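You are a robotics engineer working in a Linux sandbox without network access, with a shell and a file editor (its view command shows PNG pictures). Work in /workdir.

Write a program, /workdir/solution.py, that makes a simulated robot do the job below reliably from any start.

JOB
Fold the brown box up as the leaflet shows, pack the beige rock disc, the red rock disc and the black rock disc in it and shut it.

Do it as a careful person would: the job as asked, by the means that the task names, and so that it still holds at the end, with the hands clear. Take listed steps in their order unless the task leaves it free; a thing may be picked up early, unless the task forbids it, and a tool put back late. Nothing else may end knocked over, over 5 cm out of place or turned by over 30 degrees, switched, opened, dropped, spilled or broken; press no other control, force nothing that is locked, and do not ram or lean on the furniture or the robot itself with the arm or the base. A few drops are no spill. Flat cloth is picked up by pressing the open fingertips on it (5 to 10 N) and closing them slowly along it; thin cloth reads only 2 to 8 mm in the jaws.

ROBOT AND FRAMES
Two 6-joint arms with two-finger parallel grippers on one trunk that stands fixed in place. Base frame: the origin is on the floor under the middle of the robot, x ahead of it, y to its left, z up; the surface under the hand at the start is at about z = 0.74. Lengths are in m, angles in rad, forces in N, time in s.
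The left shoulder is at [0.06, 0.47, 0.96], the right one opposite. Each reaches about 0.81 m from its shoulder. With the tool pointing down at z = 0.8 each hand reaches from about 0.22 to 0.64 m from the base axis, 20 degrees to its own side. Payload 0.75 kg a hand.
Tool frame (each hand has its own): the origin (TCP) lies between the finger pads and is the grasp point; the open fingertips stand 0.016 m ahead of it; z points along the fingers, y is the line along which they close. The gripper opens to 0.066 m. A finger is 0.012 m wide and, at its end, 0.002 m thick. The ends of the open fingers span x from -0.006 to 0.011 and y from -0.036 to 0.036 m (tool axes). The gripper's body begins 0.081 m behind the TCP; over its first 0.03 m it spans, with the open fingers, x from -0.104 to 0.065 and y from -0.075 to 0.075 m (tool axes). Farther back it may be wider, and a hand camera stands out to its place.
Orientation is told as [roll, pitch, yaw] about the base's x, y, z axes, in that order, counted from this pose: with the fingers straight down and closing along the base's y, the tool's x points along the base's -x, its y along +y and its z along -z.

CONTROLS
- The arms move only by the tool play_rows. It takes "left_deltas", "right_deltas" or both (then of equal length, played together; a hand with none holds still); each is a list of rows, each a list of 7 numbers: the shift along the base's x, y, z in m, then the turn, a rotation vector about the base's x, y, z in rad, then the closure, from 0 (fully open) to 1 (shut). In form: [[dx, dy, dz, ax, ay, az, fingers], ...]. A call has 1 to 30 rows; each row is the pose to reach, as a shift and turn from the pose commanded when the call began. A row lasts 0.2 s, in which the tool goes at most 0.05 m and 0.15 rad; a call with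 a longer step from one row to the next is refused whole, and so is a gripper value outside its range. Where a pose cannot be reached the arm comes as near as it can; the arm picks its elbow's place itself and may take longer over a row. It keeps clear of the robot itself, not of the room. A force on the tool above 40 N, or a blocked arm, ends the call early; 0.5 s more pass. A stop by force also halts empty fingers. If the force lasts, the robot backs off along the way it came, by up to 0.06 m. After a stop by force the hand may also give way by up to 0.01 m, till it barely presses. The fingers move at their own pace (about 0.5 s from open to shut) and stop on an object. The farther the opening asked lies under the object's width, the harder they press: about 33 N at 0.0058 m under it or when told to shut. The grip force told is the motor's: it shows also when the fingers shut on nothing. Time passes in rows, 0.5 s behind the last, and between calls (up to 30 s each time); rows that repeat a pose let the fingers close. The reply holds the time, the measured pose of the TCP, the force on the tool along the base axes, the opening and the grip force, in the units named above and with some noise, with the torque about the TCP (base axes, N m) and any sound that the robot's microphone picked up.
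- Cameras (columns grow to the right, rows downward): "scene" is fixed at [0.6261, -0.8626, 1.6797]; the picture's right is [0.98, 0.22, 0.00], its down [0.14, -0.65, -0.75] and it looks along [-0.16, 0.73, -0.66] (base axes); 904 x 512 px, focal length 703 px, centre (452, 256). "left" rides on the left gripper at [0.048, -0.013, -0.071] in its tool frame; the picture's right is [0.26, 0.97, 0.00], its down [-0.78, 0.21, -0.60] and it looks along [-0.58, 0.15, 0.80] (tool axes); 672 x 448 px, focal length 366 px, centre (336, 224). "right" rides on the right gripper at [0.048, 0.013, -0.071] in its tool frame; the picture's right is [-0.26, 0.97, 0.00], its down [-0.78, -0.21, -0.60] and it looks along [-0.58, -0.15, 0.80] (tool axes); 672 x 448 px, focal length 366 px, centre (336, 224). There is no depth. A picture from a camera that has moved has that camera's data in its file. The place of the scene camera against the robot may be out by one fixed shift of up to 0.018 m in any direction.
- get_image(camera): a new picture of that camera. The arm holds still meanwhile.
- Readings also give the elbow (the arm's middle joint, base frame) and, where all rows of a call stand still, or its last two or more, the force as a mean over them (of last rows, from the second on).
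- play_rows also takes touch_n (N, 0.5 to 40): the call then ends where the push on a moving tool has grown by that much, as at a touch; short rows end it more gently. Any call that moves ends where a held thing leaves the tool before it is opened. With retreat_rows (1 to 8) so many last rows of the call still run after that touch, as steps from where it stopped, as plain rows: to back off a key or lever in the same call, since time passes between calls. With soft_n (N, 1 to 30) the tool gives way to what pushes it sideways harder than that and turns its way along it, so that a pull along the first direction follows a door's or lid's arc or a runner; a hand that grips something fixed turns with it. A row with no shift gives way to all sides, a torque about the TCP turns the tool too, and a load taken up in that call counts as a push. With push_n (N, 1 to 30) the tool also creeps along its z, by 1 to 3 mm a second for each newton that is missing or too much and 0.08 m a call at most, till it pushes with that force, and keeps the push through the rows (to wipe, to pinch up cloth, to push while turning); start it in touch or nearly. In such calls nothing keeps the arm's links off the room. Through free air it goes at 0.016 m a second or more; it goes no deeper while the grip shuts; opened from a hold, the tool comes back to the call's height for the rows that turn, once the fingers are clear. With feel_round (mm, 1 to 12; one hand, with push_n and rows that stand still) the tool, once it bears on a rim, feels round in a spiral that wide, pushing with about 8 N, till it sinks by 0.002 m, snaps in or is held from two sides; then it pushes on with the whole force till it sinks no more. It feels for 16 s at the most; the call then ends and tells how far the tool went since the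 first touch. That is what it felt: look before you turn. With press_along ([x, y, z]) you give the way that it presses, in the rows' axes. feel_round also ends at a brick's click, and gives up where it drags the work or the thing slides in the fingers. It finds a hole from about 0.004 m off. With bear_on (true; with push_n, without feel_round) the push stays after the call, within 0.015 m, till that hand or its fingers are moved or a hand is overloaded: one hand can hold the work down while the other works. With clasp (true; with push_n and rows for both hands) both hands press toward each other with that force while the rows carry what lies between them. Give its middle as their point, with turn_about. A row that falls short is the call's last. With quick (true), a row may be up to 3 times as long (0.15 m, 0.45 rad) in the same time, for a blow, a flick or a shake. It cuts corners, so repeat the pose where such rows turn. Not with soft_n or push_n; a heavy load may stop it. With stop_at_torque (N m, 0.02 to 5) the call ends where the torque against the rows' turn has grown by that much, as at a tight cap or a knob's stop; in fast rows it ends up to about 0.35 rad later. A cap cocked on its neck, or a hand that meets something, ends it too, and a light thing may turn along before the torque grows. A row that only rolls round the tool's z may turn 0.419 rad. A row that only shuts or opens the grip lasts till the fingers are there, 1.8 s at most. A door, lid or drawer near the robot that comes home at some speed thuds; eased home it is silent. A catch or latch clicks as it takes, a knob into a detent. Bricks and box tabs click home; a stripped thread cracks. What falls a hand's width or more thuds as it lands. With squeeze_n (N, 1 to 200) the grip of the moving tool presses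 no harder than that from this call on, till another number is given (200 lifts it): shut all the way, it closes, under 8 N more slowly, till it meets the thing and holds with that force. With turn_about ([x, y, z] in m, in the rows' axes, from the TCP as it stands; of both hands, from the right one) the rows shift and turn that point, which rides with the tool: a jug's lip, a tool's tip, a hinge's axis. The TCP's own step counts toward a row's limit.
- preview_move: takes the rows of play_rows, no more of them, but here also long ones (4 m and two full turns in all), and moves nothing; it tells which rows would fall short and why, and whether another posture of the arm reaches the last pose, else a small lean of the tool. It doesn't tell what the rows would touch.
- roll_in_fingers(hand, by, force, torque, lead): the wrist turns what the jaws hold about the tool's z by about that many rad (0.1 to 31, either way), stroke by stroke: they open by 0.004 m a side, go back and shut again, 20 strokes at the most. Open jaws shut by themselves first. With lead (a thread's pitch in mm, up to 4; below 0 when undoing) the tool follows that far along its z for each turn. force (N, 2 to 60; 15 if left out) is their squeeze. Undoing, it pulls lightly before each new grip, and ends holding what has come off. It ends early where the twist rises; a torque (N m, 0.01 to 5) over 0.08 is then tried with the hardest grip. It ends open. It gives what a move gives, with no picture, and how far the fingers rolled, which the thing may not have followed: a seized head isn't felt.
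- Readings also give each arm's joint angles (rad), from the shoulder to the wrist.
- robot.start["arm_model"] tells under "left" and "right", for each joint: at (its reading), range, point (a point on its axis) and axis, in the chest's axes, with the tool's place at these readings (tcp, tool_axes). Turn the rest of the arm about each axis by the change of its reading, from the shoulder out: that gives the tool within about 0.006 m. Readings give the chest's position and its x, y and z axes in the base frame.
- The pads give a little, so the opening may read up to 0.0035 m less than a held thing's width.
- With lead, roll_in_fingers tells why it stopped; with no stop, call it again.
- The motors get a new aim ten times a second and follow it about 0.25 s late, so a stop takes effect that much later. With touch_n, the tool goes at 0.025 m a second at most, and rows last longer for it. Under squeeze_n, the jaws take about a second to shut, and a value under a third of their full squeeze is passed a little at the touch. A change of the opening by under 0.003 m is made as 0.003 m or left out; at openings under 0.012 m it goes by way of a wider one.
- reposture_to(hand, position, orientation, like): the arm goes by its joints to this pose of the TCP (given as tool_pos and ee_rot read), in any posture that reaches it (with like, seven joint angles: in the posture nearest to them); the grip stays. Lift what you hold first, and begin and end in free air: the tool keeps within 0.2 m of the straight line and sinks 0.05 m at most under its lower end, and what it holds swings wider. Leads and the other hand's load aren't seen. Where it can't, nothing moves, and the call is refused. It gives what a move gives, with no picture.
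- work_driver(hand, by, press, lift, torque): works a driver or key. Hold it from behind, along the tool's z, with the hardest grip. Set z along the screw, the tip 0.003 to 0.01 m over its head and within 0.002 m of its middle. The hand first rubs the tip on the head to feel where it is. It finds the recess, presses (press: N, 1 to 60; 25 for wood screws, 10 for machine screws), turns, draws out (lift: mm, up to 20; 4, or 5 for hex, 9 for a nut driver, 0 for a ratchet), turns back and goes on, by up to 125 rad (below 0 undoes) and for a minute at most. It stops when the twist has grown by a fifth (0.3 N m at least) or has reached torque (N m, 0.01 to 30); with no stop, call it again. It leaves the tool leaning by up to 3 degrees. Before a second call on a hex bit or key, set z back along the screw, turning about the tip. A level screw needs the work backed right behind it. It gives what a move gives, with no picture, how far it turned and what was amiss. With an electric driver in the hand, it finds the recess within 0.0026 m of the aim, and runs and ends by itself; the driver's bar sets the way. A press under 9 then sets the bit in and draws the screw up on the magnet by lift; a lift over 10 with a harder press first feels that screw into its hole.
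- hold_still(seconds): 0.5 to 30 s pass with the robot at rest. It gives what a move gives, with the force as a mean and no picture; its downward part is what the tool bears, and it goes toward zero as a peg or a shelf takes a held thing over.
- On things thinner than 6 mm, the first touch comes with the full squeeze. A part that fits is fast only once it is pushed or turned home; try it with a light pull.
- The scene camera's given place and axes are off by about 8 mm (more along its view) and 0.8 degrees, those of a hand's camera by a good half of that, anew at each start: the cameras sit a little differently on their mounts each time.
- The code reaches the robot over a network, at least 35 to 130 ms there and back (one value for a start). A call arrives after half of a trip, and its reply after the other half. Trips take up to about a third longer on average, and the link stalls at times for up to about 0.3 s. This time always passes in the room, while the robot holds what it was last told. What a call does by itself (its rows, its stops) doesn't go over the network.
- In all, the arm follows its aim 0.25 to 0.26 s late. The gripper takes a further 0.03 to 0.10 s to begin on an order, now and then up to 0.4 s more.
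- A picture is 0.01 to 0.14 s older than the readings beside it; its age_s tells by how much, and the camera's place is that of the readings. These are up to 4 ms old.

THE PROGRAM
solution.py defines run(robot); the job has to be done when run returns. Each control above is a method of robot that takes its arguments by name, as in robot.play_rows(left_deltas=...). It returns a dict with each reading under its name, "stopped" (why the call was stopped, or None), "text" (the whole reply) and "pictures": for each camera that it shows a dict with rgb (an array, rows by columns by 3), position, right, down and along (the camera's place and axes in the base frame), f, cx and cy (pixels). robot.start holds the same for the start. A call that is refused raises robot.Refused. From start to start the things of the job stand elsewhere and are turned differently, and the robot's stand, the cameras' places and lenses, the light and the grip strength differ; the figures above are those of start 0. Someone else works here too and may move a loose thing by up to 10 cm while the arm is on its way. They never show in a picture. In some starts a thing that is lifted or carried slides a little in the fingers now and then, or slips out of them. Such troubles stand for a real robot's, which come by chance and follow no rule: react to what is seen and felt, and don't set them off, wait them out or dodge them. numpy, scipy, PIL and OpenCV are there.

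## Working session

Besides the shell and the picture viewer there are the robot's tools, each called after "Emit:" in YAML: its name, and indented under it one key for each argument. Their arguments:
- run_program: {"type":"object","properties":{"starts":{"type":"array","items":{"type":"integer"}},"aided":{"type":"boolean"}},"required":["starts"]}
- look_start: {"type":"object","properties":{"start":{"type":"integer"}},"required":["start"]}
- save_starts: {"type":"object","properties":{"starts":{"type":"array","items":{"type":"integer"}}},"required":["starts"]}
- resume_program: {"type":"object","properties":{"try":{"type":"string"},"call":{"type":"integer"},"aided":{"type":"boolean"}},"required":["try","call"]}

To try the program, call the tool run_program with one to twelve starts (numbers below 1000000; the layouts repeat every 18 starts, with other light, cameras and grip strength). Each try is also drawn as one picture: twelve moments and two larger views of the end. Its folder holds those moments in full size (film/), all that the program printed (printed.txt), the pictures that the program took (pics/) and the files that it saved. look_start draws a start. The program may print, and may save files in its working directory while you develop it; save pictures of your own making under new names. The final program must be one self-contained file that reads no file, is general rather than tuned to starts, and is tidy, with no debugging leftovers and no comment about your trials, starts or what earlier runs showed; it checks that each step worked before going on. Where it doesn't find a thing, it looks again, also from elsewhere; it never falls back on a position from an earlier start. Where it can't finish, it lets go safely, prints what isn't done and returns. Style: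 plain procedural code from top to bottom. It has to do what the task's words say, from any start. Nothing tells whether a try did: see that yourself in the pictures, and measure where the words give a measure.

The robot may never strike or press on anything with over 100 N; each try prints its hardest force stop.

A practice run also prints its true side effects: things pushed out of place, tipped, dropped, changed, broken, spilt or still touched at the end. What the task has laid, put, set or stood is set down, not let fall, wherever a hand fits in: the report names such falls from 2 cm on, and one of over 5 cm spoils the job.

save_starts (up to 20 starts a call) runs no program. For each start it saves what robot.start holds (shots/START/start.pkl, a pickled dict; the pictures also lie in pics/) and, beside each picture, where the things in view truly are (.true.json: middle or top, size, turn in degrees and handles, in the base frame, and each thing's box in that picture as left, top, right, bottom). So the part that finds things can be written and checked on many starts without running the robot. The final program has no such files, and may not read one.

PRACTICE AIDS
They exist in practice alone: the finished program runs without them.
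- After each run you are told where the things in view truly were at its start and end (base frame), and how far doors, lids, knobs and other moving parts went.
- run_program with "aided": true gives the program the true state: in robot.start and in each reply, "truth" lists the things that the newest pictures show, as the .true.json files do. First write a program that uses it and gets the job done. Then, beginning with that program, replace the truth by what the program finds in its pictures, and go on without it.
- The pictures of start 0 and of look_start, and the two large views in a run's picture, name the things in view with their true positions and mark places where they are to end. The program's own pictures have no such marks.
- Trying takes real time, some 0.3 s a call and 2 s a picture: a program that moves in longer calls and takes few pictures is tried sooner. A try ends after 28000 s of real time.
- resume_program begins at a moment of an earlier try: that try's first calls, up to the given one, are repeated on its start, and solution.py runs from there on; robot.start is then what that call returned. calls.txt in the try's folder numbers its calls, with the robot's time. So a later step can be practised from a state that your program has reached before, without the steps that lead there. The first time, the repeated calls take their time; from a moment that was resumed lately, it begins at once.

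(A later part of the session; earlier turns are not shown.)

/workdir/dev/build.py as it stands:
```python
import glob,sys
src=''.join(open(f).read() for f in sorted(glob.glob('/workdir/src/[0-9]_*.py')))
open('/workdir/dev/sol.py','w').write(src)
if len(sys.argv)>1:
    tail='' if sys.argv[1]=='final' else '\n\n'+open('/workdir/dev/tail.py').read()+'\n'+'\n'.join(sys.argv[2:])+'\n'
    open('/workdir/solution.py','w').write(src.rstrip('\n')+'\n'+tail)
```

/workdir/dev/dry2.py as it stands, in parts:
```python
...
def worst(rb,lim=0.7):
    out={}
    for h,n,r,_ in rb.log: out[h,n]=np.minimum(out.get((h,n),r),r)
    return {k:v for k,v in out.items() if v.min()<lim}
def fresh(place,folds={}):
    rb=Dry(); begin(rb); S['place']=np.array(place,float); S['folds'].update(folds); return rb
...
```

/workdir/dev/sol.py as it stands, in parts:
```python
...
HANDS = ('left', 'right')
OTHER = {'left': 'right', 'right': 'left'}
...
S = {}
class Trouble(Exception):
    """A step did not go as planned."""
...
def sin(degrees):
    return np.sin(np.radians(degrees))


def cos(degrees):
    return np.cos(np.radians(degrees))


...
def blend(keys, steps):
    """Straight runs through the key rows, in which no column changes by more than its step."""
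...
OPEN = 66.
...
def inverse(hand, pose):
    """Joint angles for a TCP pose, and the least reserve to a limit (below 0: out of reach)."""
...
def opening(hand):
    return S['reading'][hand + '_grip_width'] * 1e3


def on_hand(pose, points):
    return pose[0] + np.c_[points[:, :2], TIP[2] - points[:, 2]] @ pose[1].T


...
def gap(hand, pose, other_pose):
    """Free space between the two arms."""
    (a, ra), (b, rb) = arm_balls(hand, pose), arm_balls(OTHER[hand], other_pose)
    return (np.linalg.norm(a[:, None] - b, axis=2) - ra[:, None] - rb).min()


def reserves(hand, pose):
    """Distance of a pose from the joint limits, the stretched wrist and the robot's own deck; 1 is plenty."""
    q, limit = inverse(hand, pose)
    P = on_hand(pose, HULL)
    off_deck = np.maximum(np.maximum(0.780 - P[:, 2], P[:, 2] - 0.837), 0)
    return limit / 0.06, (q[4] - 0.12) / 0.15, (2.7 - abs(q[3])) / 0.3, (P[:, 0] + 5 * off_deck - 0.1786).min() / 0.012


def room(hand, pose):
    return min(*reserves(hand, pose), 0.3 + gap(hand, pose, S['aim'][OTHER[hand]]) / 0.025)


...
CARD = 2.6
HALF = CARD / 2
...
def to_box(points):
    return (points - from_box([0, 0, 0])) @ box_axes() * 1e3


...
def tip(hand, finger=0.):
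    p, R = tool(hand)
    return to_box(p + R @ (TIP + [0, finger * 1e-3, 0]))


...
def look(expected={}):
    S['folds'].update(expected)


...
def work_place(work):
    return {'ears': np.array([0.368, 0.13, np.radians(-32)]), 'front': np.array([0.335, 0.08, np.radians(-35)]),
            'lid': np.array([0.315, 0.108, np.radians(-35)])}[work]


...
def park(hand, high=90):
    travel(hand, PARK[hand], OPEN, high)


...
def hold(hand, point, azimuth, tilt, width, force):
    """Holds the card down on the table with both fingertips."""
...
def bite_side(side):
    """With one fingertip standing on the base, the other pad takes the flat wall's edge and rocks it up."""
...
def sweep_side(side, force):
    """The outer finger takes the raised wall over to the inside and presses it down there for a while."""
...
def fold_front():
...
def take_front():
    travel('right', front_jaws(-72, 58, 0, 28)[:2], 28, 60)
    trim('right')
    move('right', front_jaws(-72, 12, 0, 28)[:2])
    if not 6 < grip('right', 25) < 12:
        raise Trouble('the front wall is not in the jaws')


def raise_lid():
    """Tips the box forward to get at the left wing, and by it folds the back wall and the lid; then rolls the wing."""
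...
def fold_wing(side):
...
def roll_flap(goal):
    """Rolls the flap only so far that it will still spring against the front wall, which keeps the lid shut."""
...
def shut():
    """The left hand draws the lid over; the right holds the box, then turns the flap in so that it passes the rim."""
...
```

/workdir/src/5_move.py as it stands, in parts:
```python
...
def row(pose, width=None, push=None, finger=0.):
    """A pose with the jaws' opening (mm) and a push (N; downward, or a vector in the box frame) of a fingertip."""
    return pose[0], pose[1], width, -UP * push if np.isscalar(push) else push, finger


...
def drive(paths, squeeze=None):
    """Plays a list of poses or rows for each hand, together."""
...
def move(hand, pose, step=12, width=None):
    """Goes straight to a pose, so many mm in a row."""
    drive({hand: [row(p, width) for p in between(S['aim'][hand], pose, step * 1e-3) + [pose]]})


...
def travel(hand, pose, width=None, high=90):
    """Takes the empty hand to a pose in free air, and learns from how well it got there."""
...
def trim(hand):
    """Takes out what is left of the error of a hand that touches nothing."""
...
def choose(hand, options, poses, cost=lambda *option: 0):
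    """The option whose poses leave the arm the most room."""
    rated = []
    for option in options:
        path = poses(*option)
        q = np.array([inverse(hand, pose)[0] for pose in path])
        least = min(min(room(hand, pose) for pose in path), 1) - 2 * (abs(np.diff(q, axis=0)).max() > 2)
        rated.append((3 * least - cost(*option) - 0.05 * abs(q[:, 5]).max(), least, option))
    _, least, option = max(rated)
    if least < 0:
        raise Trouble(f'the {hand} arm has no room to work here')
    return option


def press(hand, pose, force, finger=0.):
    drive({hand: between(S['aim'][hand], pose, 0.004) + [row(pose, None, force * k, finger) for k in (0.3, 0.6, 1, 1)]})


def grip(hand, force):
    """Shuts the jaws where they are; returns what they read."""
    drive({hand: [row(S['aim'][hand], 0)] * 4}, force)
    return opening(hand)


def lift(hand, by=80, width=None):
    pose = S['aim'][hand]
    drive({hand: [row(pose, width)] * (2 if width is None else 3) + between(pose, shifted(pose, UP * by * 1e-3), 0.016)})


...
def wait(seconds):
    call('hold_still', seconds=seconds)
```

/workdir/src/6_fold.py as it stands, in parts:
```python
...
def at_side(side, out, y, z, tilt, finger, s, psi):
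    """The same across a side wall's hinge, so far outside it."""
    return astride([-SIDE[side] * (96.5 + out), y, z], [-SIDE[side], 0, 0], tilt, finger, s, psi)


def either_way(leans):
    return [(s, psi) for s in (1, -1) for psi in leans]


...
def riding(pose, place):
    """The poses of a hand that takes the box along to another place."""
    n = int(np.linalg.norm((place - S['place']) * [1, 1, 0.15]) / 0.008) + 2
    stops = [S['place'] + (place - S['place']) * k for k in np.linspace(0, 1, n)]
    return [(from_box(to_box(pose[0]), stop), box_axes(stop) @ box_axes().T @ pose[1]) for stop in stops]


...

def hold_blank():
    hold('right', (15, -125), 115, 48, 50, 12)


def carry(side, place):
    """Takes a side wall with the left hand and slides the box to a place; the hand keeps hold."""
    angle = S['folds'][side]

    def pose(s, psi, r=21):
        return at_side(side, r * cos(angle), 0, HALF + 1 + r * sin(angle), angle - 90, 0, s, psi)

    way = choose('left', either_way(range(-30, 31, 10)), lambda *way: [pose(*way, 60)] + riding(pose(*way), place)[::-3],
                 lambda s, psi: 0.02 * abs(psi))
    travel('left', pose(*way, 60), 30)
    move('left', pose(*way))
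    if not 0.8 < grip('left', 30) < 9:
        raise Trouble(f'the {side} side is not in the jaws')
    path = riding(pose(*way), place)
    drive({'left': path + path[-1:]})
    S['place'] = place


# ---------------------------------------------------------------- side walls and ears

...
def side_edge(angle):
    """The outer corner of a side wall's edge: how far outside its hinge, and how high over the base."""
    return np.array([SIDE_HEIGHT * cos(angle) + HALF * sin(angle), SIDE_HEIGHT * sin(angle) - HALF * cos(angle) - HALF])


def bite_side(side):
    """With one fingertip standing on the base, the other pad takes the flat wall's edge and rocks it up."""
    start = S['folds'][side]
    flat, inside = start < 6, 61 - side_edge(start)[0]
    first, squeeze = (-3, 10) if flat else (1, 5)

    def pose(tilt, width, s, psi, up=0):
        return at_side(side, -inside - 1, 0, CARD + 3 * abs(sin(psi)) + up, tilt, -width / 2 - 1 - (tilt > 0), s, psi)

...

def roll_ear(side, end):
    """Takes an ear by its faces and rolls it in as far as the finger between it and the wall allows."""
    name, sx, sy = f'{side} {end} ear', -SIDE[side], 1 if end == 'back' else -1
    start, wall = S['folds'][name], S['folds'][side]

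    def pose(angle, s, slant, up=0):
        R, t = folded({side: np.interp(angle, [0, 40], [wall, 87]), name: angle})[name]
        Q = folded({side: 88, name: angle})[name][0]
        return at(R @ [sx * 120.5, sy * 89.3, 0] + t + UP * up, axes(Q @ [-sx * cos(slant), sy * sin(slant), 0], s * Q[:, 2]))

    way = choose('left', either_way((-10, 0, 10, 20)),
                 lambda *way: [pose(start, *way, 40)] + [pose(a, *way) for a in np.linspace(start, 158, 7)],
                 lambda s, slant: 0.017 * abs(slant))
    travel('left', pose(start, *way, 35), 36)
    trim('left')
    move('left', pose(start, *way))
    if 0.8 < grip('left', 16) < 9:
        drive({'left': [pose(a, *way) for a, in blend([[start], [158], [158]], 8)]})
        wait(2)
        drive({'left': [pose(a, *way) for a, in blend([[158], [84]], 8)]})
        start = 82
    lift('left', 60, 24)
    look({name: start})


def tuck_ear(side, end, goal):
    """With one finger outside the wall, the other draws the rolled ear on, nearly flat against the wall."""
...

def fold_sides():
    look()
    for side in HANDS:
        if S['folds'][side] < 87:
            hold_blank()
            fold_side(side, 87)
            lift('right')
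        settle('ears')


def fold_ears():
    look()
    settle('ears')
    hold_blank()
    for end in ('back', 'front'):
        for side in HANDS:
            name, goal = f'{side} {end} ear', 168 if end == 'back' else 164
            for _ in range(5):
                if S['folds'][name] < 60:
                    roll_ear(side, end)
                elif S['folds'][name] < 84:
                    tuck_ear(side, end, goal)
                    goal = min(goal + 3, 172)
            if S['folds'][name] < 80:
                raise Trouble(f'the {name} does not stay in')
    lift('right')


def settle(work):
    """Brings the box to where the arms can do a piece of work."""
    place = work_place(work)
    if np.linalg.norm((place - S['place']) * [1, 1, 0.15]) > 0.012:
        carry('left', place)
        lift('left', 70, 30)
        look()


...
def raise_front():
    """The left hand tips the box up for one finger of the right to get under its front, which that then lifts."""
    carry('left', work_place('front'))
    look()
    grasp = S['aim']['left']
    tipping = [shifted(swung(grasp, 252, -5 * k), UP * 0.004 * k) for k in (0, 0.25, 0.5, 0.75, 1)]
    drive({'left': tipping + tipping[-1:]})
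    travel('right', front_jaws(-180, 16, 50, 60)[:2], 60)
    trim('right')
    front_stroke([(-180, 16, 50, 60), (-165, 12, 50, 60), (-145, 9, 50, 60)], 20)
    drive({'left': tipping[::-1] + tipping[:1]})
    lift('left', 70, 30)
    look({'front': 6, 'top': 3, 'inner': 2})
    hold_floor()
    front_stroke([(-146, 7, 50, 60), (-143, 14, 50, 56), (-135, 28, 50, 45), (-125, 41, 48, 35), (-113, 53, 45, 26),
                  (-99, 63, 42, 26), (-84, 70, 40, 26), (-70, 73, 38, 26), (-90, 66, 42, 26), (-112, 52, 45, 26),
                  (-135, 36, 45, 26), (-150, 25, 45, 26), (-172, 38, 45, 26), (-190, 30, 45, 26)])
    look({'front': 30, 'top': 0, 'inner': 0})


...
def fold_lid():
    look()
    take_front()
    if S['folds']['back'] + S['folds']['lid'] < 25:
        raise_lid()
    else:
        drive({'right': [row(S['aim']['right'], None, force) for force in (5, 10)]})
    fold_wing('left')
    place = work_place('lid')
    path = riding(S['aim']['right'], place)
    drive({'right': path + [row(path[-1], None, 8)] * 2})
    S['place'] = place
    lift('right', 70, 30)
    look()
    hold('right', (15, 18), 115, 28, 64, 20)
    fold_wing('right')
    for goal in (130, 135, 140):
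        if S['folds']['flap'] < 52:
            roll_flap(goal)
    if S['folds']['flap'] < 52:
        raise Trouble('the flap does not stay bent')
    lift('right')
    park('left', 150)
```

```bash
cd /workdir; cat > dev/t70.py <<'EOF'
from dry2 import *
import sol
L=pickle.load(open('/workdir/dev/lay.pkl','rb'))
def test(f):
    try: f(); return round(min(r.min() for _,_,r,_ in S['robot'].log),1)
    except Trouble as e: return -9
for k in range(18):
    out=[]
    for side in HANDS:
        fresh(L[k]['box']); S['robot'].log=[]
        out.append(test(lambda:bite_side(side))); S['robot'].log=[]; S['folds'][side]=22
        out.append(test(lambda:sweep_side(side,15)))
    hs=[]
    for o in (((15,-125),115,48),((60,-30),150,35),((70,0),170,35),((70,0),150,35),((80,-40),140,35),((80,20),150,30)):
        fresh(L[k]['box']); S['robot'].log=[]
        def f():
            hold('right',*o,50,12); bite_side('left'); sweep_side('left',15)
        hs.append(test(f))
    print(k,L[k]['box']*[1,1,57.3],out,hs,flush=True)
EOF
cd dev; time python3 t70.py | sed 's/np.float64//g'
```

```text
0 [  0.32   0.17 -45.  ] [(1.0), (1.1), (1.0), (4.2)] [-9, (1.0), -9, (0.7), (1.0), -9]
1 [  0.37   0.07 -69.01] [(3.4), (3.9), -9, -9] [-9, (1.1), (0.9), (0.9), (0.6), (1.0)]
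2 [  0.32   0.18 -48.  ] [(1.0), (1.1), (1.5), (4.3)] [-9, (1.1), -9, (0.8), (1.1), -9]
3 [  0.36   0.06 -37.  ] [(1.3), (1.4), -9, -9] [(0.8), (1.1), -9, (1.2), (1.3), (0.6)]
4 [  0.32   0.09 -33.  ] [-9, -9, (1.1), (3.1)] [-9, -9, -9, -9, -9, -9]
5 [  0.34   0.1  -54.  ] [(2.6), (2.9), (1.2), (2.7)] [-9, (1.1), (0.9), (0.9), (1.2), (0.8)]
6 [  0.38   0.22 -46.  ] [(1.9), (2.4), (1.4), (4.6)] [-9, -9, -9, -9, -9, -9]
7 [  0.37   0.09 -44.  ] [(3.1), (3.6), -9, -9] [-9, (1.1), -9, (0.9), (1.1), (0.9)]
8 [  0.33   0.16 -45.  ] [(1.2), (1.3), (1.1), (4.5)] [-9, (1.1), -9, (0.9), (1.2), -9]
9 [  0.29   0.09 -36.  ] [-9, -9, (1.0), (4.3)] [-9, -9, -9, -9, -9, -9]
10 [  0.32   0.1  -53.  ] [(0.9), (1.1), (0.9), (3.4)] [-9, (1.1), (0.9), (0.9), (1.1), (0.5)]
11 [  0.36   0.07 -52.  ] [(3.3), (3.8), -9, -9] [-9, (1.1), (1.4), (0.9), (1.1), (0.8)]
12 [  0.31   0.09 -55.  ] [(1.3), (1.4), (1.6), (3.2)] [-9, (1.1), (1.3), (0.9), (1.2), (0.5)]
13 [  0.37   0.08 -28.  ] [(1.6), (1.8), (0.3), (1.1)] [(1.6), (1.1), -9, -9, (1.6), -9]
14 [  0.31   0.07 -62.  ] [(2.1), (2.2), (0.8), (1.9)] [-9, (1.1), (1.3), (0.9), (0.7), (0.6)]
15 [  0.33   0.18 -47.  ] [(0.9), (1.0), (1.5), (4.4)] [-9, (1.1), -9, (0.1), (1.0), -9]
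16 [  0.32   0.1  -54.  ] [(1.5), (1.6), (1.6), (3.5)] [-9, (1.1), (0.9), (0.9), (1.1), (0.6)]
17 [  0.32   0.1  -53.  ] [(1.2), (1.3), (1.0), (3.0)] [-9, (1.1), (1.2), (0.9), (1.1), (0.6)]
real	0m28.527s
user	0m28.611s
sys	0m0.049s
```

```bash
cd /workdir; for f in runs/0[123]*/printed.txt; do if grep -q "^\(left\|right\) from" $f; then echo "== $f"; grep -A2 "^\(left\|right\) from" $f | cut -c1-200; fi; done | head -150
```

```text
== runs/022_start17/printed.txt
left from 0 a 17.7 s -1 psi 0 end [50.     33.7029  0.0559]
37 down in [-15.7   2.5] out [49.1 -0.4] w 64.8 t -2.6 F [ 6. -1. 23.] [ 1.  1.  0. -2. -8.  7.] 
38 sqz in [-15.4   2.8] out [44.7  0.1] w 60.1 t -2.5 F [-4. -0. 23.] [  0.   2.  -0.  -0. -10.   4.] 
--
left from 22.4 a 20.5 s -1 psi 0 end [73.4    33.9495  0.0505]
48 down in [-21.3   2.6] out [44.7  3.6] w 66.0 t 0.8 F [ 4. -2. 23.] [ 2. -2.  4.  5.  1. -4.] 
49 sqz in [-19.7   2.4] out [41.9  3.8] w 61.6 t 1.3 F [-5.  1. 23.] [ 2. -2.  4.  8. -7. -4.] 
--
left from 34.9 a 24.7 s -1 psi 0 end [94.9    33.8363  0.0419]
59 down in [-22.3   2. ] out [43.5  3.6] w 65.8 t 1.4 F [ 3. -1. 24.] [ 3. -2.  0. -3. -6.  3.] 
60 sqz in [-21.9   2.5] out [37.2  4.4] w 59.2 t 1.9 F [-7.  1. 24.] [  2.  -4.  10.   0. -21.   1.] 
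--
left from 46.9 a 30.5 s 1 psi 0 end [137.9     20.0753   0.0235]
70 down in [-29.4   3. ] out [36.6  3.9] w 66.0 t 0.8 F [ 3.  0. 22.] [-4.  2. -4.  4.  5. -3.] 
71 sqz in [-26.8   3. ] out [26.7  3.7] w 53.5 t 0.8 F [ 2. -1. 18.] [-5.  1.  0.  4.  4. -4.] 
--
right from 0 a 17.7 s -1 psi 2 end [50.     33.7029  0.0559]
  >> None ["left hand out of reach, approached as far as the arm can: row 2 (row 2: the arm can't take that pose from this posture; short by 0.005 m and 0.0 rad)"]
!! out of reach left [0.3995 0.0649 0.7983] [ 0.8873  0.8394  1.1369  3.1019 -1.2163 -1.6012] -0.051942062414694234
--
right from 0 a 17.7 s -1 psi 0 end [50.     33.7029  0.0559]
  >> None ["left hand out of reach, approached as far as the arm can: row 1 (row 1: the arm can't take that pose from this posture; short by 0.032 m and 0.105 rad)"]
!! out of reach left [0.4414 0.0244 0.7982] [ 0.8629  1.1552  0.512   3.1414 -1.5267 -1.5739] -0.09143160432428932
--
right from 0 a 17.7 s -1 psi 0 end [50.     33.7029  0.0559]
!! out of reach left [0.4457 0.0206 0.8142] [0.8616 1.2384 0.2918 0.     1.6637 1.5716] -0.016687155314929925
  >> None ["left hand out of reach, approached as far as the arm can: row 1 (row 1: the arm can't take that pose from this posture; short by 0.015 m and 0.105 rad)"]
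--
right from 0 a 17.7 s 1 psi -1 end [50.     33.7029  0.0559]
!! out of reach left [0.4589 0.0053 0.8146] [ 0.8196  1.2699  0.2325  0.1288  1.6013 -0.3304] -0.0482438289068825
!! out of reach left [ 0.4662 -0.0041  0.7982] [ 0.8564  1.2973  0.2325 -3.1227 -1.6637  1.5989] -0.30027775712955007
== runs/023_start17/printed.txt
left from 0 a 17.7+0.5 s 1 psi 0 end [54.5    36.7824  0.0554]
39 top in [-9.7  3.1] out [30.3 33.4] w 50.2/0N t 37.2 F [-15.  -0.  29.] [ 3. -5. -3.  0.  1. -1.] {'left side': 1.1}
   rest {'left side': 1.1}
--
left from 1.1 a 17.7+0.7 s 1 psi 0 end [54.6    36.7443  0.0556]
49 top in [-16.2   3. ] out [26.3 34.7] w 53.0/9N t 36.7 F [-9.  0. 25.] [  7.   2. -11.  -3.   9.   8.] {'left side': 56.2}
   rest {'left side': 25.1}
--
left from 25.1 a 21.2-2.5 s 1 psi 0 end [79.1    36.8294  0.0471]
60 top in [-18.    3.1] out [17.8 30.5] w 45.1/7N t 37.5 F [-14.   0.  29.] [-2. -3. -5. -3. -3. -4.] {'left side': 79.8}
   rest {'left side': 39.9}
--
left from 39.9 a 26.9-3.9 s 1 psi 0 end [137.9     37.       0.0161]
72 top in [-24.1   2.9] out [-11.8  12.2] w 15.5/6N t 37.3 F [-14.  -1.  28.] [  6.   3. -14.  -4.   6.   4.] {'left side': 142.0, 'left back ear': -16.2, 'left front ear': -16.2}
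   rest {'left side': 76.4, 'left back ear': -1.5, 'left front ear': -1.6}
--
right from 0 a 17.7-1.7 s -1 psi -10 end [52.5    36.6306  0.0541]
90 top in [-16.6   3.7] out [23.2 33. ] w 49.4/0N t 36.4 F [6. 1. 9.] [ -2.   4. -16. -22.   7.  33.] {'right side': 3.7, 'left side': 75.2, 'left back ear': -1.5}
   rest {'right side': 3.7, 'left side': 75.2, 'left back ear': -1.5}
--
right from 3.7 a 17.7-3.0 s -1 psi -10 end [51.7    36.617   0.0532]
101 top in [-11.8   3.9] out [26.5 32.1] w 47.6/0N t 36.3 F [ 6.  0. 10.] [ -5.  -5.   7.  26.  15. -20.] {'right side': 48.8, 'left side': 75.1, 'left back ear': -1.5}
   rest {'right side': 20.7, 'left side': 73.1, 'left back ear': -1.5}
--
right from 20.7 a 20.0-2.6 s -1 psi -10 end [72.7    36.8726  0.049 ]
111 top in [-16.6   4.7] out [18.9 31.1] w 44.2/6N t 36.6 F [ 8. -0.  7.] [-2.  3. -7. -7. 16. 10.] {'right side': 71.2, 'left side': 73.3, 'left back ear': -1.5}
   rest {'right side': 33.7, 'left side': 72.8, 'left back ear': -1.5}
--
right from 33.7 a 24.3-3.4 s -1 psi -10 end [92.7    36.7296  0.0412]
122 top in [-22.8   4.3] out [ 6.4 25.5] w 36.1/5N t 36.0 F [ 4. -1. 12.] [ -2.  -0.   3.  48.  15. -40.] {'right side': 93.7, 'front wall': 0.6, 'left side': 71.6, 'left back ear': -1.5}
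   rest {'right side': 46.5, 'front wall': 0.6, 'left side': 71.5, 'left back ear': -1.5}
== runs/024_start17/printed.txt
right from 46 a 30.0-5.0 s -1 psi -10 end [138.      37.       0.0174]
140 top in [-22.3   3.9] out [-11.   12.4] w 14.2/0N t 36.9 F [ 4. -1. 19.] [-5. -4.  5.  3.  9.  5.] {'right side': 132.1, 'right back ear': -1.1, 'right front ear': -1.1, 'left side': 72.0, 'left ba
   rest {'right side': 71.4, 'right back ear': -1.1, 'right front ear': -1.1, 'left side': 72.0, 'left back ear': -1.5}
== runs/035_start17/printed.txt
left from 0 a 17.7+0.6 s -1 psi 0 N 23.0 end [54.5    36.7206  0.0555]
63 top in [-15.7   3.3] out [26.9 34.8] w 53.0/8N t 36.5 F [-11.   3.  27.] [ 1.  2. -7.  4.  9.  1.] {'left side': 55.0}
   rest {'left side': 25.0}
--
right from 0 a 17.7-5.0 s -1 psi 10 N 30.9 end [50.     36.7706  0.0518]
80 top in [-10.4   4.3] out [26.8 32.3] w 46.6/3N t 37.0 F [ 5. -2.  9.] [ -7. -16.  25. -10. -10.   2.] {'right side': 47.2}
   rest {'right side': 20.4}
```

```bash
cd /workdir; python3 - <<'EOF'
p='/workdir/src/6_fold.py'; s=open(p).read()
a=s.index('def bite_side(side):'); b=s.index('def roll_ear(side, end):')
s=s[:a]+'''def biting(side, tilt, width, s, psi, up=0):
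    """Pose with the inner fingertip on the base, so placed that the open jaws span the side wall's edge."""
    inside = min(61 - side_edge(S['folds'][side])[0], 47)
    return at_side(side, -inside - 1, 0, CARD + 3 * abs(sin(psi)) + up, tilt, -width / 2 - 1 - (tilt > 0), s, psi)


def bite_stroke(start, inside):
    """Wall angle, lean and opening along a bite. The edge clings to the outer pad; a steep wall is then pushed over."""
    stroke, height = [], max(side_edge(start)[1], 0)
    for angle in np.arange(start, 140, 0.5):
        edge = side_edge(angle) + [inside, 0]
        tilt = np.degrees(np.arctan2(edge[1], edge[0]) - np.arcsin(min(1, height / np.linalg.norm(edge))))
        if start > 36:
            tilt = np.clip(tilt, 37 * (angle - start) / (105 - start), 37)
        if tilt > 37:
            break
        width = edge @ [cos(tilt), sin(tilt)] if angle < 90 + tilt else (
            (inside * sin(angle) + HALF * cos(angle) + HALF) / sin(angle - tilt))
        stroke.append((angle, tilt, width))
    keys = stroke[:1]
    for key in stroke[1:-1]:
        if key[1] - keys[-1][1] > min(2.6, 0.8 + 0.4 * len(keys)) or keys[-1][2] - key[2] > 1.5:
            keys.append(key)
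    return keys + stroke[-1:]


def bite_side(side):
    """With one fingertip standing on the base, the other pad takes the wall's edge and rocks it further up."""
    start = S['folds'][side]
    flat, steep, reach = start < 6, start > 36, side_edge(start)[0]
    first, span = -3 if flat else 1, min(61, 47 + reach)

    def rocked(tilt, width, under, force):
        return row(biting(side, tilt, min(width, OPEN), s, psi), min(width - under, OPEN), force, -s * width / 2)

    s, psi = choose('left', either_way(range(-25, 26, 5)), lambda *way: [biting(side, t, 60, *way) for t in (-3, 12, 24, 37)],
                    lambda s, psi: 0.03 * abs(psi))
    travel('left', biting(side, first, OPEN, s, psi, 10 + side_edge(start)[1]), OPEN, 70)
    trim('left')
    press('left', biting(side, first, OPEN, s, psi), 20, -s * OPEN / 2)
    force = np.clip(20 + 0.8 * (22 - S['reading']['left_ft_force'][2]), 8, 30)
    drive({'left': [rocked(first, span, 8, force)] * 6}, 10 if flat else 5)
    stroke = bite_stroke(start, span - reach + np.clip(opening('left') - span + (1.5 if flat else 0.7), -5, 4))
    drive({'left': [rocked(tilt, width, 1.5 if steep else 6, force) for _, tilt, width in stroke + stroke[-1:] * 2]},
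          11 if steep else None)
    rest, slack = 0.58 * (stroke[-1][0] - 12), np.clip(opening('left') - stroke[-1][2], -6, 3) + 2
    back = [(tilt, width + slack) for angle, tilt, width in stroke[::-1] if angle > rest - 4][::2]
    drive({'left': [rocked(*key, 0, 0.4 * force) for key in back[:1] + back]
           + [rocked(back[-1][0], back[-1][1] + more, 0, 0.2 * force) for more in (4, 8, 12)]})
    lift('left', 60)
    look({side: rest})


def can_bite(side):
    return any(min(room('left', biting(side, tilt, 60, *way)) for tilt in (-3, 37)) > 0.6 for way in either_way(range(-25, 26, 5)))


def stand_side(side):
    for _ in range(9):
        if S['folds'][side] > 58:
            return
        bite_side(side)
    raise Trouble(f'the {side} side does not come up')


def crease_side(side, force):
    """The outer finger takes the standing wall over to the inside and presses it down there for a while."""
    def pose(angle, s, psi, out=0, up=0):
        r = np.interp(angle, [75, 136], [28, 34])
        return at_side(side, r * cos(angle) + HALF * sin(angle) + out, 0,
                       HALF + r * sin(angle) - HALF * cos(angle) + 3 * abs(sin(psi)) + up, 0, OPEN / 2, s, psi)

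    start = min(S['folds'][side], 88)
    s, psi = choose('left', either_way(range(-25, 26, 5)),
                    lambda *way: [pose(start, *way, 14, 30), pose(start, *way, 14), pose(151, *way)], lambda s, psi: 0.03 * abs(psi))
    travel('left', pose(start, s, psi, 14, 10), OPEN)
    trim('left')
    drive({'left': [pose(start, s, psi, out) for out in (13, 7)] + [pose(a, s, psi) for a, in blend([[start], [136]], 5.5)]
           + [row(pose(136 + 15 * k, s, psi), None, force * k, s * OPEN / 2) for k in (0.25, 0.5, 0.75, 1, 1)]})
    wait(10)
    drive({'left': [pose(a, s, psi) for a in np.linspace(151, 100, 7)] + [pose(100, s, psi, 12, up) for up in (5, 25, 50)]})
    look({side: 90, side + ' front ear': -20, side + ' back ear': -20})


'''+s[b:]
a=s.index('def fold_sides():'); b=s.index('def fold_ears():')
s=s[:a]+'''def fold_sides():
    look()
    for side in HANDS:
        if can_bite(side):
            stand_side(side)
    settle('ears')
    for side in HANDS:
        stand_side(side)
    hold_blank()
    for side in HANDS:
        for force in (15, 19, 23):
            if S['folds'][side] < 87:
                crease_side(side, force)
        if S['folds'][side] < 84:
            raise Trouble(f'the {side} side does not stay up')


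'''+s[b:]
s=s.replace('''    look()
    settle('ears')
    hold_blank()
    for end in ('back', 'front'):''','''    if tip('right')[2] > 20:
        look()
        settle('ears')
        hold_blank()
    for end in ('back', 'front'):''')
a=s.index('def carry(side, place):'); b=s.index('# ---------------------------------------------------------------- side walls')
s=s[:a]+'''def carry(place):
    """Takes a standing side wall with the left hand and slides the box to a place; the hand keeps hold."""
    def pose(side, s, psi, r=21):
        angle = S['folds'][side]
        return at_side(side, r * cos(angle), 0, HALF + 1 + r * sin(angle), angle - 90, 0, s, psi)

    way = choose('left', [(side, *way) for side in HANDS if S['folds'][side] > 50 for way in either_way(range(-30, 31, 10))],
                 lambda *way: [pose(*way, 60)] + riding(pose(*way), place)[::2],
                 lambda side, s, psi: 0.02 * abs(psi) + (side == 'right'))
    travel('left', pose(*way, 60), 30)
    move('left', pose(*way))
    if not 0.8 < grip('left', 30) < 9:
        raise Trouble('the side wall is not in the jaws')
    path = riding(pose(*way), place)
    drive({'left': path + path[-1:]})
    S['place'] = place


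'''+s[b:]
s=s.replace("carry('left', place)","carry(place)").replace("carry('left', work_place('front'))","carry(work_place('front'))")
open(p,'w').write(s)
p='/workdir/src/5_move.py'; s=open(p).read()
s=s.replace("_, least, option = max(rated)","_, least, option = max(rated, default=(0, -1, None))")
open(p,'w').write(s)
EOF
python3 dev/build.py && python3 dev/dry2.py 17
```

```text
folding the sides sim 202 calls 72 cpu 1.5
folding the ears sim 327 calls 114 cpu 1.0
folding the front wall sim 412 calls 140 cpu 0.5Traceback (most recent call last):
  File "/workdir/dev/dry2.py", line 40, in <module>
    t=time.time(); S['thingr']=40 if step is pack else 8.5; step(); print(title,'sim',round(rb.t),'calls',rb.n,'cpu',round(time.time()-t,1))
                                                            ~~~~^^
  File "/workdir/dev/sol.py", line 1137, in fold_lid
    roll_flap(goal)
    ~~~~~~~~~^^^^^^
  File "/workdir/dev/sol.py", line 1109, in roll_flap
    s, = choose('left', [(1,), (-1,)], lambda s: [pose(s, *start, 63)] + [pose(s, *key) for key in keys] + [pose(s, *end, 68)])
         ~~~~~~^^^^^^^^^^^^^^^^^^^^^^^^^^^^^^^^^^^^^^^^^^^^^^^^^^^^^^^^^^^^^^^^^^^^^^^^^^^^^^^^^^^^^^^^^^^^^^^^^^^^^^^^^^^^^^^^
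  File "/workdir/dev/sol.py", line 652, in choose
    raise Trouble(f'the {hand} arm has no room to work here')
sol.Trouble: the left arm has no room to work here
```

```bash
cd /workdir; cat > dev/t71.py <<'EOF'
from dry2 import *
import sol,itertools
def choose(hand, options, poses, cost=lambda *option: 0):
    rated=[]
    for option in options:
        path=poses(*option); q=np.array([inverse(hand,pose)[0] for pose in path])
        least=min(min(room(hand,pose) for pose in path),1)-2*(abs(np.diff(q,axis=0)).max()>2)
        rated.append((3*least-cost(*option)-0.05*abs(q[:,5]).max(),least,option))
    S['last']=max(rated); return max(rated)[2]
sol.choose=choose
def cf(hand,pose,push=None,finger=0.):
    r=np.r_[reserves(hand,pose),gap(hand,pose,S['aim'][OTHER[hand]])/0.025+0.3]; rb=S['robot']
    f=sys._getframe(1); names=[]
    while f and len(names)<7: names.append(f.f_code.co_name); f=f.f_back
    names=[n for n in names if n not in('drive','move','trim','press','grip','lift','front_stroke')]
    rb.log.append((hand,'/'.join(names[:2]),r,pose)); S['aim'][hand]=pose; return pose
sol.command_for=cf
UPS={'left':88,'right':88}; EARS={**UPS,**{f'{a} {b} ear':88 for a in HANDS for b in('front','back')}}
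FRONT={**EARS,'front':90,'top':88,'inner':92}
def stage(name,place,verbose=False):
    place=np.array(place,float); sol.work_place=lambda w:place
    if name=='ears':
        rb=fresh(place); rb.log=[]; fold_sides(); fold_ears()
    if name=='front':
        rb=fresh(place,EARS); rb.log=[]; fold_front()
    if name=='tip':
        rb=fresh(place,FRONT); rb.log=[]; take_front(); raise_lid(); fold_wing('left')
    if name=='lid':
        rb=fresh(place,{**FRONT,'back':40,'lid':23,'left wing':86}); rb.log=[]; hold('right',(15,18),115,28,64,20); fold_wing('right'); roll_flap(130)
    if name=='shut':
        rb=fresh(place,{**FRONT,'back':18,'lid':22,'left wing':86,'right wing':86,'flap':62}); rb.log=[]; shut()
    if verbose:
        for k,v in worst(rb,1.0).items(): print('    ',k,v)
    return rb
if __name__=='__main__':
    for n,p in (('ears',(0.368,0.13,-32)),('ears',(0.354,0.126,-36.5)),('front',(0.335,0.08,-35)),('tip',(0.335,0.08,-35)),('lid',(0.315,0.108,-35)),('shut',(0.315,0.108,-35))):
        t=time.time(); print(n,p); stage(n,(p[0],p[1],np.radians(p[2])),True); print(time.time()-t)
EOF
cd dev; python3 t71.py; grep -n "flap s\|rest\|lid flap" ../runs/075_start17/printed.txt | head -5; grep "held\|slid\|wing" ../runs/069_start17/printed.txt | cut -c1-250
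```

```text
ears (0.368, 0.13, -32)
     ('right', 'travel/hold') [ 8.61  1.71  2.14  4.35 -0.01]
1.7760684490203857
ears (0.354, 0.126, -36.5)
     ('left', 'travel/bite_side') [ 2.61  2.75  8.31  0.95 12.55]
     ('left', 'bite_side/stand_side') [ 2.4   1.    4.1   0.95 12.97]
     ('right', 'travel/hold') [ 9.1   1.21  1.01  1.88 -1.06]
     ('right', 'hold/hold_blank') [8.52 1.78 0.87 1.88 2.27]
     ('left', 'roll_ear/fold_ears') [2.89 0.6  6.68 0.6  1.12]
     ('right', 'fold_ears/stage') [8.52 1.08 0.87 1.88 1.53]
1.765033483505249
front (0.335, 0.08, -35)
0.29486083984375
tip (0.335, 0.08, -35)
0.29619526863098145
lid (0.315, 0.108, -35)
     ('left', 'roll_flap/stage') [10.19  2.19  4.91 10.42 -0.03]
0.3174147605895996
shut (0.315, 0.108, -35)
     ('right', 'shut/stage') [8.23 0.95 7.61 5.53 0.4 ]
     ('left', 'shut/stage') [10.05  4.86  6.13  7.36  0.4 ]
0.17551684379577637
1:348 flap s-1 in [ -8.7 200.1  39. ] out [ -8.7 201.4  40.6] w 2.0/23N t 50.8 F [-4.  1.  3.] [-1.  0.  1.  1.  4. -2.] {'lid flap': 125.8, 'lid': 13.8, 'back wall': -0.0}
2:   rest {'lid flap': 62.3, 'back wall': 17.9, 'lid': 21.7}
18:384 67 in [  9.5 -14.   76. ] out [-40.5 -13.5  75.9] w 50.0/0N t -0.0 F [ 1. -1.  5.] [-1. -6.  2. -7. -1. 15.] {'lid': 67.2, 'lid flap': 61.3, 'right lid wing': 86.8}
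22:388 push 68 77 in [  9.8 -14.6  73.7] out [-40.4 -14.2  73.8] w 50.2/0N t 0.1 F [-1.  2.  3.] [-2. -8.  2. -5.  1.  5.] {'lid': 69.2, 'lid flap': 66.9}
24:390 push 69 95 in [ 10.3 -14.5  72.2] out [-39.7 -14.2  72.4] w 50.0/0N t 0.2 F [-0.  2.  2.] [ 2. -7.  3. -2.  1. -1.] {'lid': 76.8, 'lid flap': 76.6, 'left lid wing': 87.2, 'back wall': 84.9, 'left back ear': 89.2, 'right back ear': 89.1}
{} slid [-0.0034 -0.0008  0.0302]
SAVED held t 617.2 calls 321
330 right wing in [ 81.9 120.1 105.4] out [ 83.6 119.2 105.9] w 2.0/24N t 12.9 F [ 8. -0. -3.] [  2.   5.  -9.  -1.   8. -20.] {'right lid wing': 118.3, 'wall top': 89.2, 'back wall': 41.3, 'lid': 19.6, 'lid flap': -16.1}
   rest {'back wall': 42.1, 'right lid wing': 59.8, 'lid flap': -4.8, 'lid': 18.9}
339 right wing tuck s-1 psi0 w10.3 in [ 70.9 121.6 104.2] out [ 70.9 130.5  99.2] w 10.2/2N t -29.1 F [10.  0. -2.] [-4.  1.  4. -7.  7. -4.] {'right lid wing': 164.4, 'inner wall': 88.9, 'wall top': 90.2, 'lid': 20.3}
   rest {'back wall': 39.1, 'right lid wing': 86.0, 'lid': 21.2}
SAVED wings t 655.8 calls 341
```

```bash
cd /workdir; python3 - <<'EOF'
p='/workdir/src/6_fold.py'; s=open(p).read()
s=s.replace("hold('right', (15, 18), 115, 28, 64, 20)","hold('right', (30, 8), 115, 31, 64, 20)")
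s=s.replace("def hold_blank():\n","def hold_blank():\n    park('left')\n")
open(p,'w').write(s)
EOF
python3 dev/build.py; cat > dev/t72.py <<'EOF'
from t71 import *
from multiprocessing import Pool
def ears(place):
    out={}
    rb=fresh(place); rb.log=[]
    for side in HANDS: bite_side(side)
    S['folds'].update(left=74,right=74); hold_blank()
    for side in HANDS: crease_side(side,15)
    for end in ('back','front'):
        for side in HANDS: roll_ear(side,end); tuck_ear(side,end,166)
    return rb
def summ(rb):
    out={}
    for h,n,r,_ in rb.log:
        n=n.split('/')[0]
        if n in('park',): continue
        out[n]=min(out.get(n,9),r.min() if n!='shut' else r[:4].min())
    return out
def one(a):
    n,x,y,w=a; p=np.array([x,y,np.radians(w)])
    rb=ears(p) if n=='ears' else stage(n,p)
    if n=='ears':
        o=summ(rb); bl=[r.min() for h,k,r,_ in rb.log if k.startswith('bite_side')]; o['biteL']=min(bl[:len(bl)//2]); o['biteR']=min(bl[len(bl)//2:]); o.pop('bite_side'); return a,o
    return a,summ(rb)
if __name__=='__main__':
    jobs=[('ears',x,y,w) for w in (-50,-42,-34,-26,-18) for x in np.arange(0.345,0.41,0.012) for y in np.arange(0.09,0.24,0.02)]
    jobs+=[(n,x,y,w) for n in('front','tip','lid','shut') for w in (-50,-42,-34,-26,-18) for x in np.arange(0.295,0.40,0.015) for y in np.arange(0.05,0.22,0.02)]
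    with Pool(2) as P: R=P.map(one,jobs,8)
    pickle.dump(R,open('regions.pkl','wb'))
EOF
cd dev; export OMP_NUM_THREADS=1; time python3 t72.py; cat > t73.py <<'EOF'
import pickle,numpy as np,sys
R=pickle.load(open('regions.pkl','rb'))
for n in ('ears','front','tip','lid','shut'):
    rs=[(a,o) for a,o in R if a[0]==n]; ws=sorted({a[3] for a,o in rs}); xs=sorted({a[1] for a,o in rs}); ys=sorted({a[2] for a,o in rs}); D={a[1:]:o for a,o in rs}
    print(n,' y from %.2f to %.2f'%(ys[0],ys[-1]),'yaws',ws)
    for x in xs[::-1]:
        line='%.3f '%x
        for w in ws:
            for y in ys:
                o={k:v for k,v in D[x,y,w].items() if k not in('biteL','travel')}; k=min(o,key=o.get); v=o[k]
                line+= ' #' if v>=0.9 else ' +' if v>=0.5 else ' '+{'roll_ear':'e','tuck_ear':'t','hold':'h','crease_side':'c','biteR':'b'}.get(k,k[0] if not k.startswith('r') else k[5])
            line+=' |'
        print(line)
EOF
python3 t73.py
```

```text
ears  y from 0.09 to 0.23 yaws [-50, -42, -34, -26, -18]
0.405  e e b h h h h h | e e b b + h h h | e e e # # # # + | e e e + # # # + | e e e e # # # # |
0.393  b b h h h h h h | e b b + + h h h | e e e # # # # # | e e e # # # # # | e e e # # # # # |
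0.381  b b h h h h h h | e e h + + h h h | e e + # # # # # | e e + # # # # # | e e + # # # # # |
0.369  b h h h h h h h | b h h h h h h h | e e # # # # # + | e e # # # # # # | e e # # # # # # |
0.357  b h h h h h h h | e h h h h h h h | e + + e e e e e | e + + + e e e e | e + # + + + + + |
0.345  h h h h h h h h | h h h h h e e e | e e e e e e e e | e e e e e e e e | e e e e e e e e |
front  y from 0.05 to 0.21 yaws [-50, -42, -34, -26, -18]
0.400  _ _ _ f f f f f f | # # f f f f f f f | # f f f f f f f f | f f f f f f f f f | f f f f f f f f f |
0.385  _ _ _ _ f f f f f | # # # f f f f f f | # + f f f f f f f | f f f f f f f f f | f f f f f f f f f |
0.370  _ _ _ _ _ f f f f | # # # f f f f f f | # # f f f f f f f | + f f f f f f f f | f f f f f f f f f |
0.355  _ _ _ _ _ _ f f f | + + + + f f f f f | # # # f f f f f f | + + f f f f f f f | f f f f f f f f f |
0.340  _ _ _ _ _ _ _ f f | f f f f f f f f f | # # # f f f f f f | + # f f f f f f f | + f f f f f f f f |
0.325  _ _ _ _ _ _ _ _ f | f f f f f f f f f | # # # # f f f f f | + # # f f f f f f | + + f f f f f f f |
0.310  _ _ _ _ _ _ _ _ _ | f f f f f f f f f | f f f f f f f f f | + # # f f f f f f | + + f f f f f f f |
0.295  _ _ _ _ _ _ _ _ _ | f f f f f f f f f | f f f f f f f f f | + # # # f f f f f | + + # f f f f f f |
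tip  y from 0.05 to 0.21 yaws [-50, -42, -34, -26, -18]
0.400  # # # # _ t t t t | # # # _ t t t t t | # + _ t t t t t t | _ t t t t t t t t | t t t t t t t t t |
0.385  # # # # + t t t t | # # # + t t t t t | # # _ t t t t t t | # _ t t t t t t t | _ t t t t t t t t |
0.370  # # # # # _ t t t | # # # # _ t t t t | # # # _ t t t t t | # # _ t t t t t t | _ t t t t t t t t |
0.355  + + + # # + t t t | # # # # # _ t t t | # # # + _ t t t t | # # _ t t t t t t | _ _ t t t t t t t |
0.340  + + + + + + _ t t | # # # # # _ t t t | # # # # _ t t t t | + + # _ t t t t t | _ _ _ t t t t t t |
0.325  _ _ _ _ _ _ _ t t | # # # # # # _ t t | # # # # # _ t t t | + + + + _ t t t t | _ _ _ t t t t t t |
0.310  _ _ _ _ _ _ _ _ t | # # # # # # _ t t | # # # # # _ t t t | + + + + _ t t t t | _ _ _ _ t t t t t |
0.295  _ _ _ _ _ _ _ _ t | # # # # # # + t t | # # # # # # _ t t | _ + + + + t t t t | _ _ _ _ t t t t t |
lid  y from 0.05 to 0.21 yaws [-50, -42, -34, -26, -18]
0.400  t t t t t t t t t | t t t t t t t t h | t t t t t t h h h | t t t t h h h h h | t t h h h h h h h |
0.385  t t t t t t t t h | t t t t t t t h h | t t t t t t h h h | t t t t h h h h h | t f h h h h h h h |
0.370  t t t t t t t t h | t t t t t t t h h | t t t t t h h h h | t t t + h h h h h | f f f h h h h h h |
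0.355  t t t t t t t t h | t t t t t t h h h | t t t t t h h h h | t t f f h h h h h | f f f h h h h h h |
0.340  t t t t t t t h h | t t t t t t h h h | t t t f f h h h h | f f f f + h h h h | f f f f h h h h h |
0.325  t t t t t t t h h | t t t t t # h h h | t t f f f h h h h | f f f f f h h h h | f f f f h h h h h |
0.310  t t t t t t h h h | t t t f f f h h h | t f f f f # h h h | f f f f f h h h h | f f f f # h h h h |
0.295  t t t t t f f h h | t t f f f f h h h | f f f f f f h h h | f f f f f # h h h | f f f f f h h h h |
shut  y from 0.05 to 0.21 yaws [-50, -42, -34, -26, -18]
0.400  s s s s s s s s s | + # # # # # # s s | + # # # # # + s s | # # # # # # s s s | # # # # # # s s s |
0.385  s s s + # # # s s | + # # # # # # s s | + + # # # # # s s | # # # # # # # s s | # # # # # # s s s |
0.370  + # # # # # # s s | + + # # # # # s s | s + # # # # # s s | + # # # # # # s s | # # # # # # # s s |
0.355  # # # # # # # # s | + + # # # # # # s | s + + # # # # # s | + + # # # # # + s | # # # # # # # s s |
0.340  # # # # # # # # s | + + # # # # # # s | s s + # # # # # s | s + + # # # # # s | # # # # # # # s s |
0.325  # # # # # # # # s | + + # # # # # # s | s s + # # # # # s | s s + # # # # # s | # # # # # # # # s |
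0.310  # # # # # # # # + | + # # # # # # # # | s s + # # # # # # | s s + + # # # # + | + + # # # # # # s |
0.295  # # # # # # # # # | + # # # # # # # # | s s + + # # # # # | s s s + # # # # # | + + + # # # # # + |
real	5m36.787s
user	11m7.601s
sys	0m0.136s
```

```bash
cd /workdir/dev; cat > t74.py <<'EOF'
from t71 import *
F={**FRONT,'back':40,'lid':23,'left wing':86}
for H in (((30,8),115,31),((15,18),115,28),((30,0),115,31),((35,0),115,33),((35,5),125,33),((40,0),125,30),((40,10),125,35),((30,0),100,31)):
  for p in ((0.315,0.108,-35),(0.32,0.12,-26)):
    rb=fresh((p[0],p[1],np.radians(p[2])),F); rb.log=[]; hold('right',*H,64,20); fold_wing('right'); roll_flap(130)
    P=to_box(on_hand(S['aim']['right'],HULL)); 
    near=P[(P[:,2]<47)]
    print(H,p,{k[1].split('/')[0]:v for k,v in worst(rb,1.0).items()},'minY',near[:,1].min().round(),'maxX',near[:,0].max().round())
EOF
python3 t74.py; cat ../runs/068_start17/solution.py | head -12; cut -c1-250 ../runs/068_start17/printed.txt
```

```text
((30, 8), 115, 31) (0.315, 0.108, -35) {'roll_flap': array([10.19,  2.19,  4.91, 10.42,  0.43])} minY -51.0 maxX 85.0
((30, 8), 115, 31) (0.32, 0.12, -26) {'roll_flap': array([10.42,  1.88,  5.27,  9.  ,  0.43])} minY -51.0 maxX 85.0
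((15, 18), 115, 28) (0.315, 0.108, -35) {'roll_flap': array([10.19,  2.19,  4.91, 10.42, -0.03])} minY -39.0 maxX 69.0
((15, 18), 115, 28) (0.32, 0.12, -26) {'roll_flap': array([10.42,  1.88,  5.27,  9.  , -0.03])} minY -39.0 maxX 69.0
((30, 0), 115, 31) (0.315, 0.108, -35) {'roll_flap': array([10.19,  2.19,  4.91, 10.42,  0.73])} minY -59.0 maxX 85.0
((30, 0), 115, 31) (0.32, 0.12, -26) {'roll_flap': array([10.42,  1.88,  5.27,  9.  ,  0.73])} minY -59.0 maxX 85.0
((35, 0), 115, 33) (0.315, 0.108, -35) {'roll_flap': array([10.19,  2.19,  4.91, 10.42,  0.89])} minY -60.0 maxX 91.0
((35, 0), 115, 33) (0.32, 0.12, -26) {'roll_flap': array([10.42,  1.88,  5.27,  9.  ,  0.89])} minY -60.0 maxX 91.0
((35, 5), 125, 33) (0.315, 0.108, -35) {'roll_flap': array([10.19,  2.19,  4.91, 10.42,  0.7 ])} minY -57.0 maxX 95.0
((35, 5), 125, 33) (0.32, 0.12, -26) {'roll_flap': array([10.42,  1.88,  5.27,  9.  ,  0.7 ])} minY -57.0 maxX 95.0
((40, 0), 125, 30) (0.315, 0.108, -35) {'roll_flap': array([10.19,  2.19,  4.91, 10.42,  0.63])} minY -60.0 maxX 98.0
((40, 0), 125, 30) (0.32, 0.12, -26) {'roll_flap': array([10.42,  1.88,  5.27,  9.  ,  0.63])} minY -60.0 maxX 98.0
((40, 10), 125, 35) (0.315, 0.108, -35) {'roll_flap': array([10.19,  2.19,  4.91, 10.42,  0.68])} minY -53.0 maxX 100.0
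((40, 10), 125, 35) (0.32, 0.12, -26) {'roll_flap': array([10.42,  1.88,  5.27,  9.  ,  0.68])} minY -53.0 maxX 100.0
((30, 0), 100, 31) (0.315, 0.108, -35) {'roll_flap': array([10.19,  2.19,  4.91, 10.42,  0.7 ])} minY -53.0 maxX 77.0
((30, 0), 100, 31) (0.32, 0.12, -26) {'roll_flap': array([10.42,  1.88,  5.27,  9.  ,  0.7 ])} minY -53.0 maxX 77.0
import sys; sys.path.insert(0,'/workdir/dev')
from ops import *
def job():
    angles(); slide('right',np.array([0.315,0.108,np.radians(-35)]))
    wing('left','right',120,10); wing_tuck('left','right',166,S['true']['right lid wing']); save('wings')
    flap_roll('left'); save('flap1'); flap_tuck('left',172,S['true']['lid flap']); save('flap2')
def run(robot):
    start(robot,'/workdir/runs/067_start17/wing2.pkl'); guarded(job)
{} slid [-0.0032 -0.0002  0.0283]
321 right wing in [ 80.5 117.1 106.4] out [ 82.2 116.3 106.8] w 1.9/33N t 12.6 F [ 4.  0. -0.] [ -1.   1.   3.   1.  -2. -29.] {'right lid wing': 117.0, 'lid flap': -12.3, 'lid': 28.2, 'back wall': 35.1}
   rest {'right lid wing': 59.4, 'lid flap': -1.4, 'back wall': 36.5, 'lid': 25.5}
330 right wing tuck s-1 psi0 w10.3 in [ 91.9 123.7 101.6] out [ 92.7 134.2  96. ] w 11.9/5N t -28.0 F [10.  2. -2.] [ 8. -0.  7. -3.  5. -7.] {'right lid wing': 124.9, 'lid': 21.7, 'back wall': 39.2}
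   rest {'right lid wing': 70.4, 'back wall': 43.3, 'lid': 19.8}
SAVED wings t 639.7 calls 332
341 flap s-1 in [ -0.4 195.7  60.6] out [ -0.4 196.8  62. ] w 1.8/33N t 49.7 F [-2.  2.  2.] [ 1. -0.  4.  3.  6.  3.] {'lid flap': 114.3, 'back wall': 4.2}
   rest {'inner wall': 91.7, 'lid flap': 57.9, 'lid': 24.9, 'back wall': 22.0}
SAVED flap1 t 665.3 calls 344
350 flap half in [ -2.3 161.1 107.8] out [ -2.7 180.5  89.9] w 26.4/0N t -42.7 F [-1.  5.  6.] [15.  4.  2. 10. -1. -2.] {'lid flap': 76.3, 'lid': 51.3, 'back wall': 7.1}
352 flap tuck s-1 w6.1 in [ -2.3 174.3  89.3] out [ -2.4 179.6  84.5] w 7.1/0N t -42.8 F [-3. 10. 13.] [41. 12. -1. 10. -7.  8.] {'lid flap': 112.5, 'lid': 49.0, 'back wall': -0.0}
   rest {'lid flap': 65.3, 'lid': 29.1, 'back wall': 19.3}
SAVED flap2 t 682.0 calls 354
```

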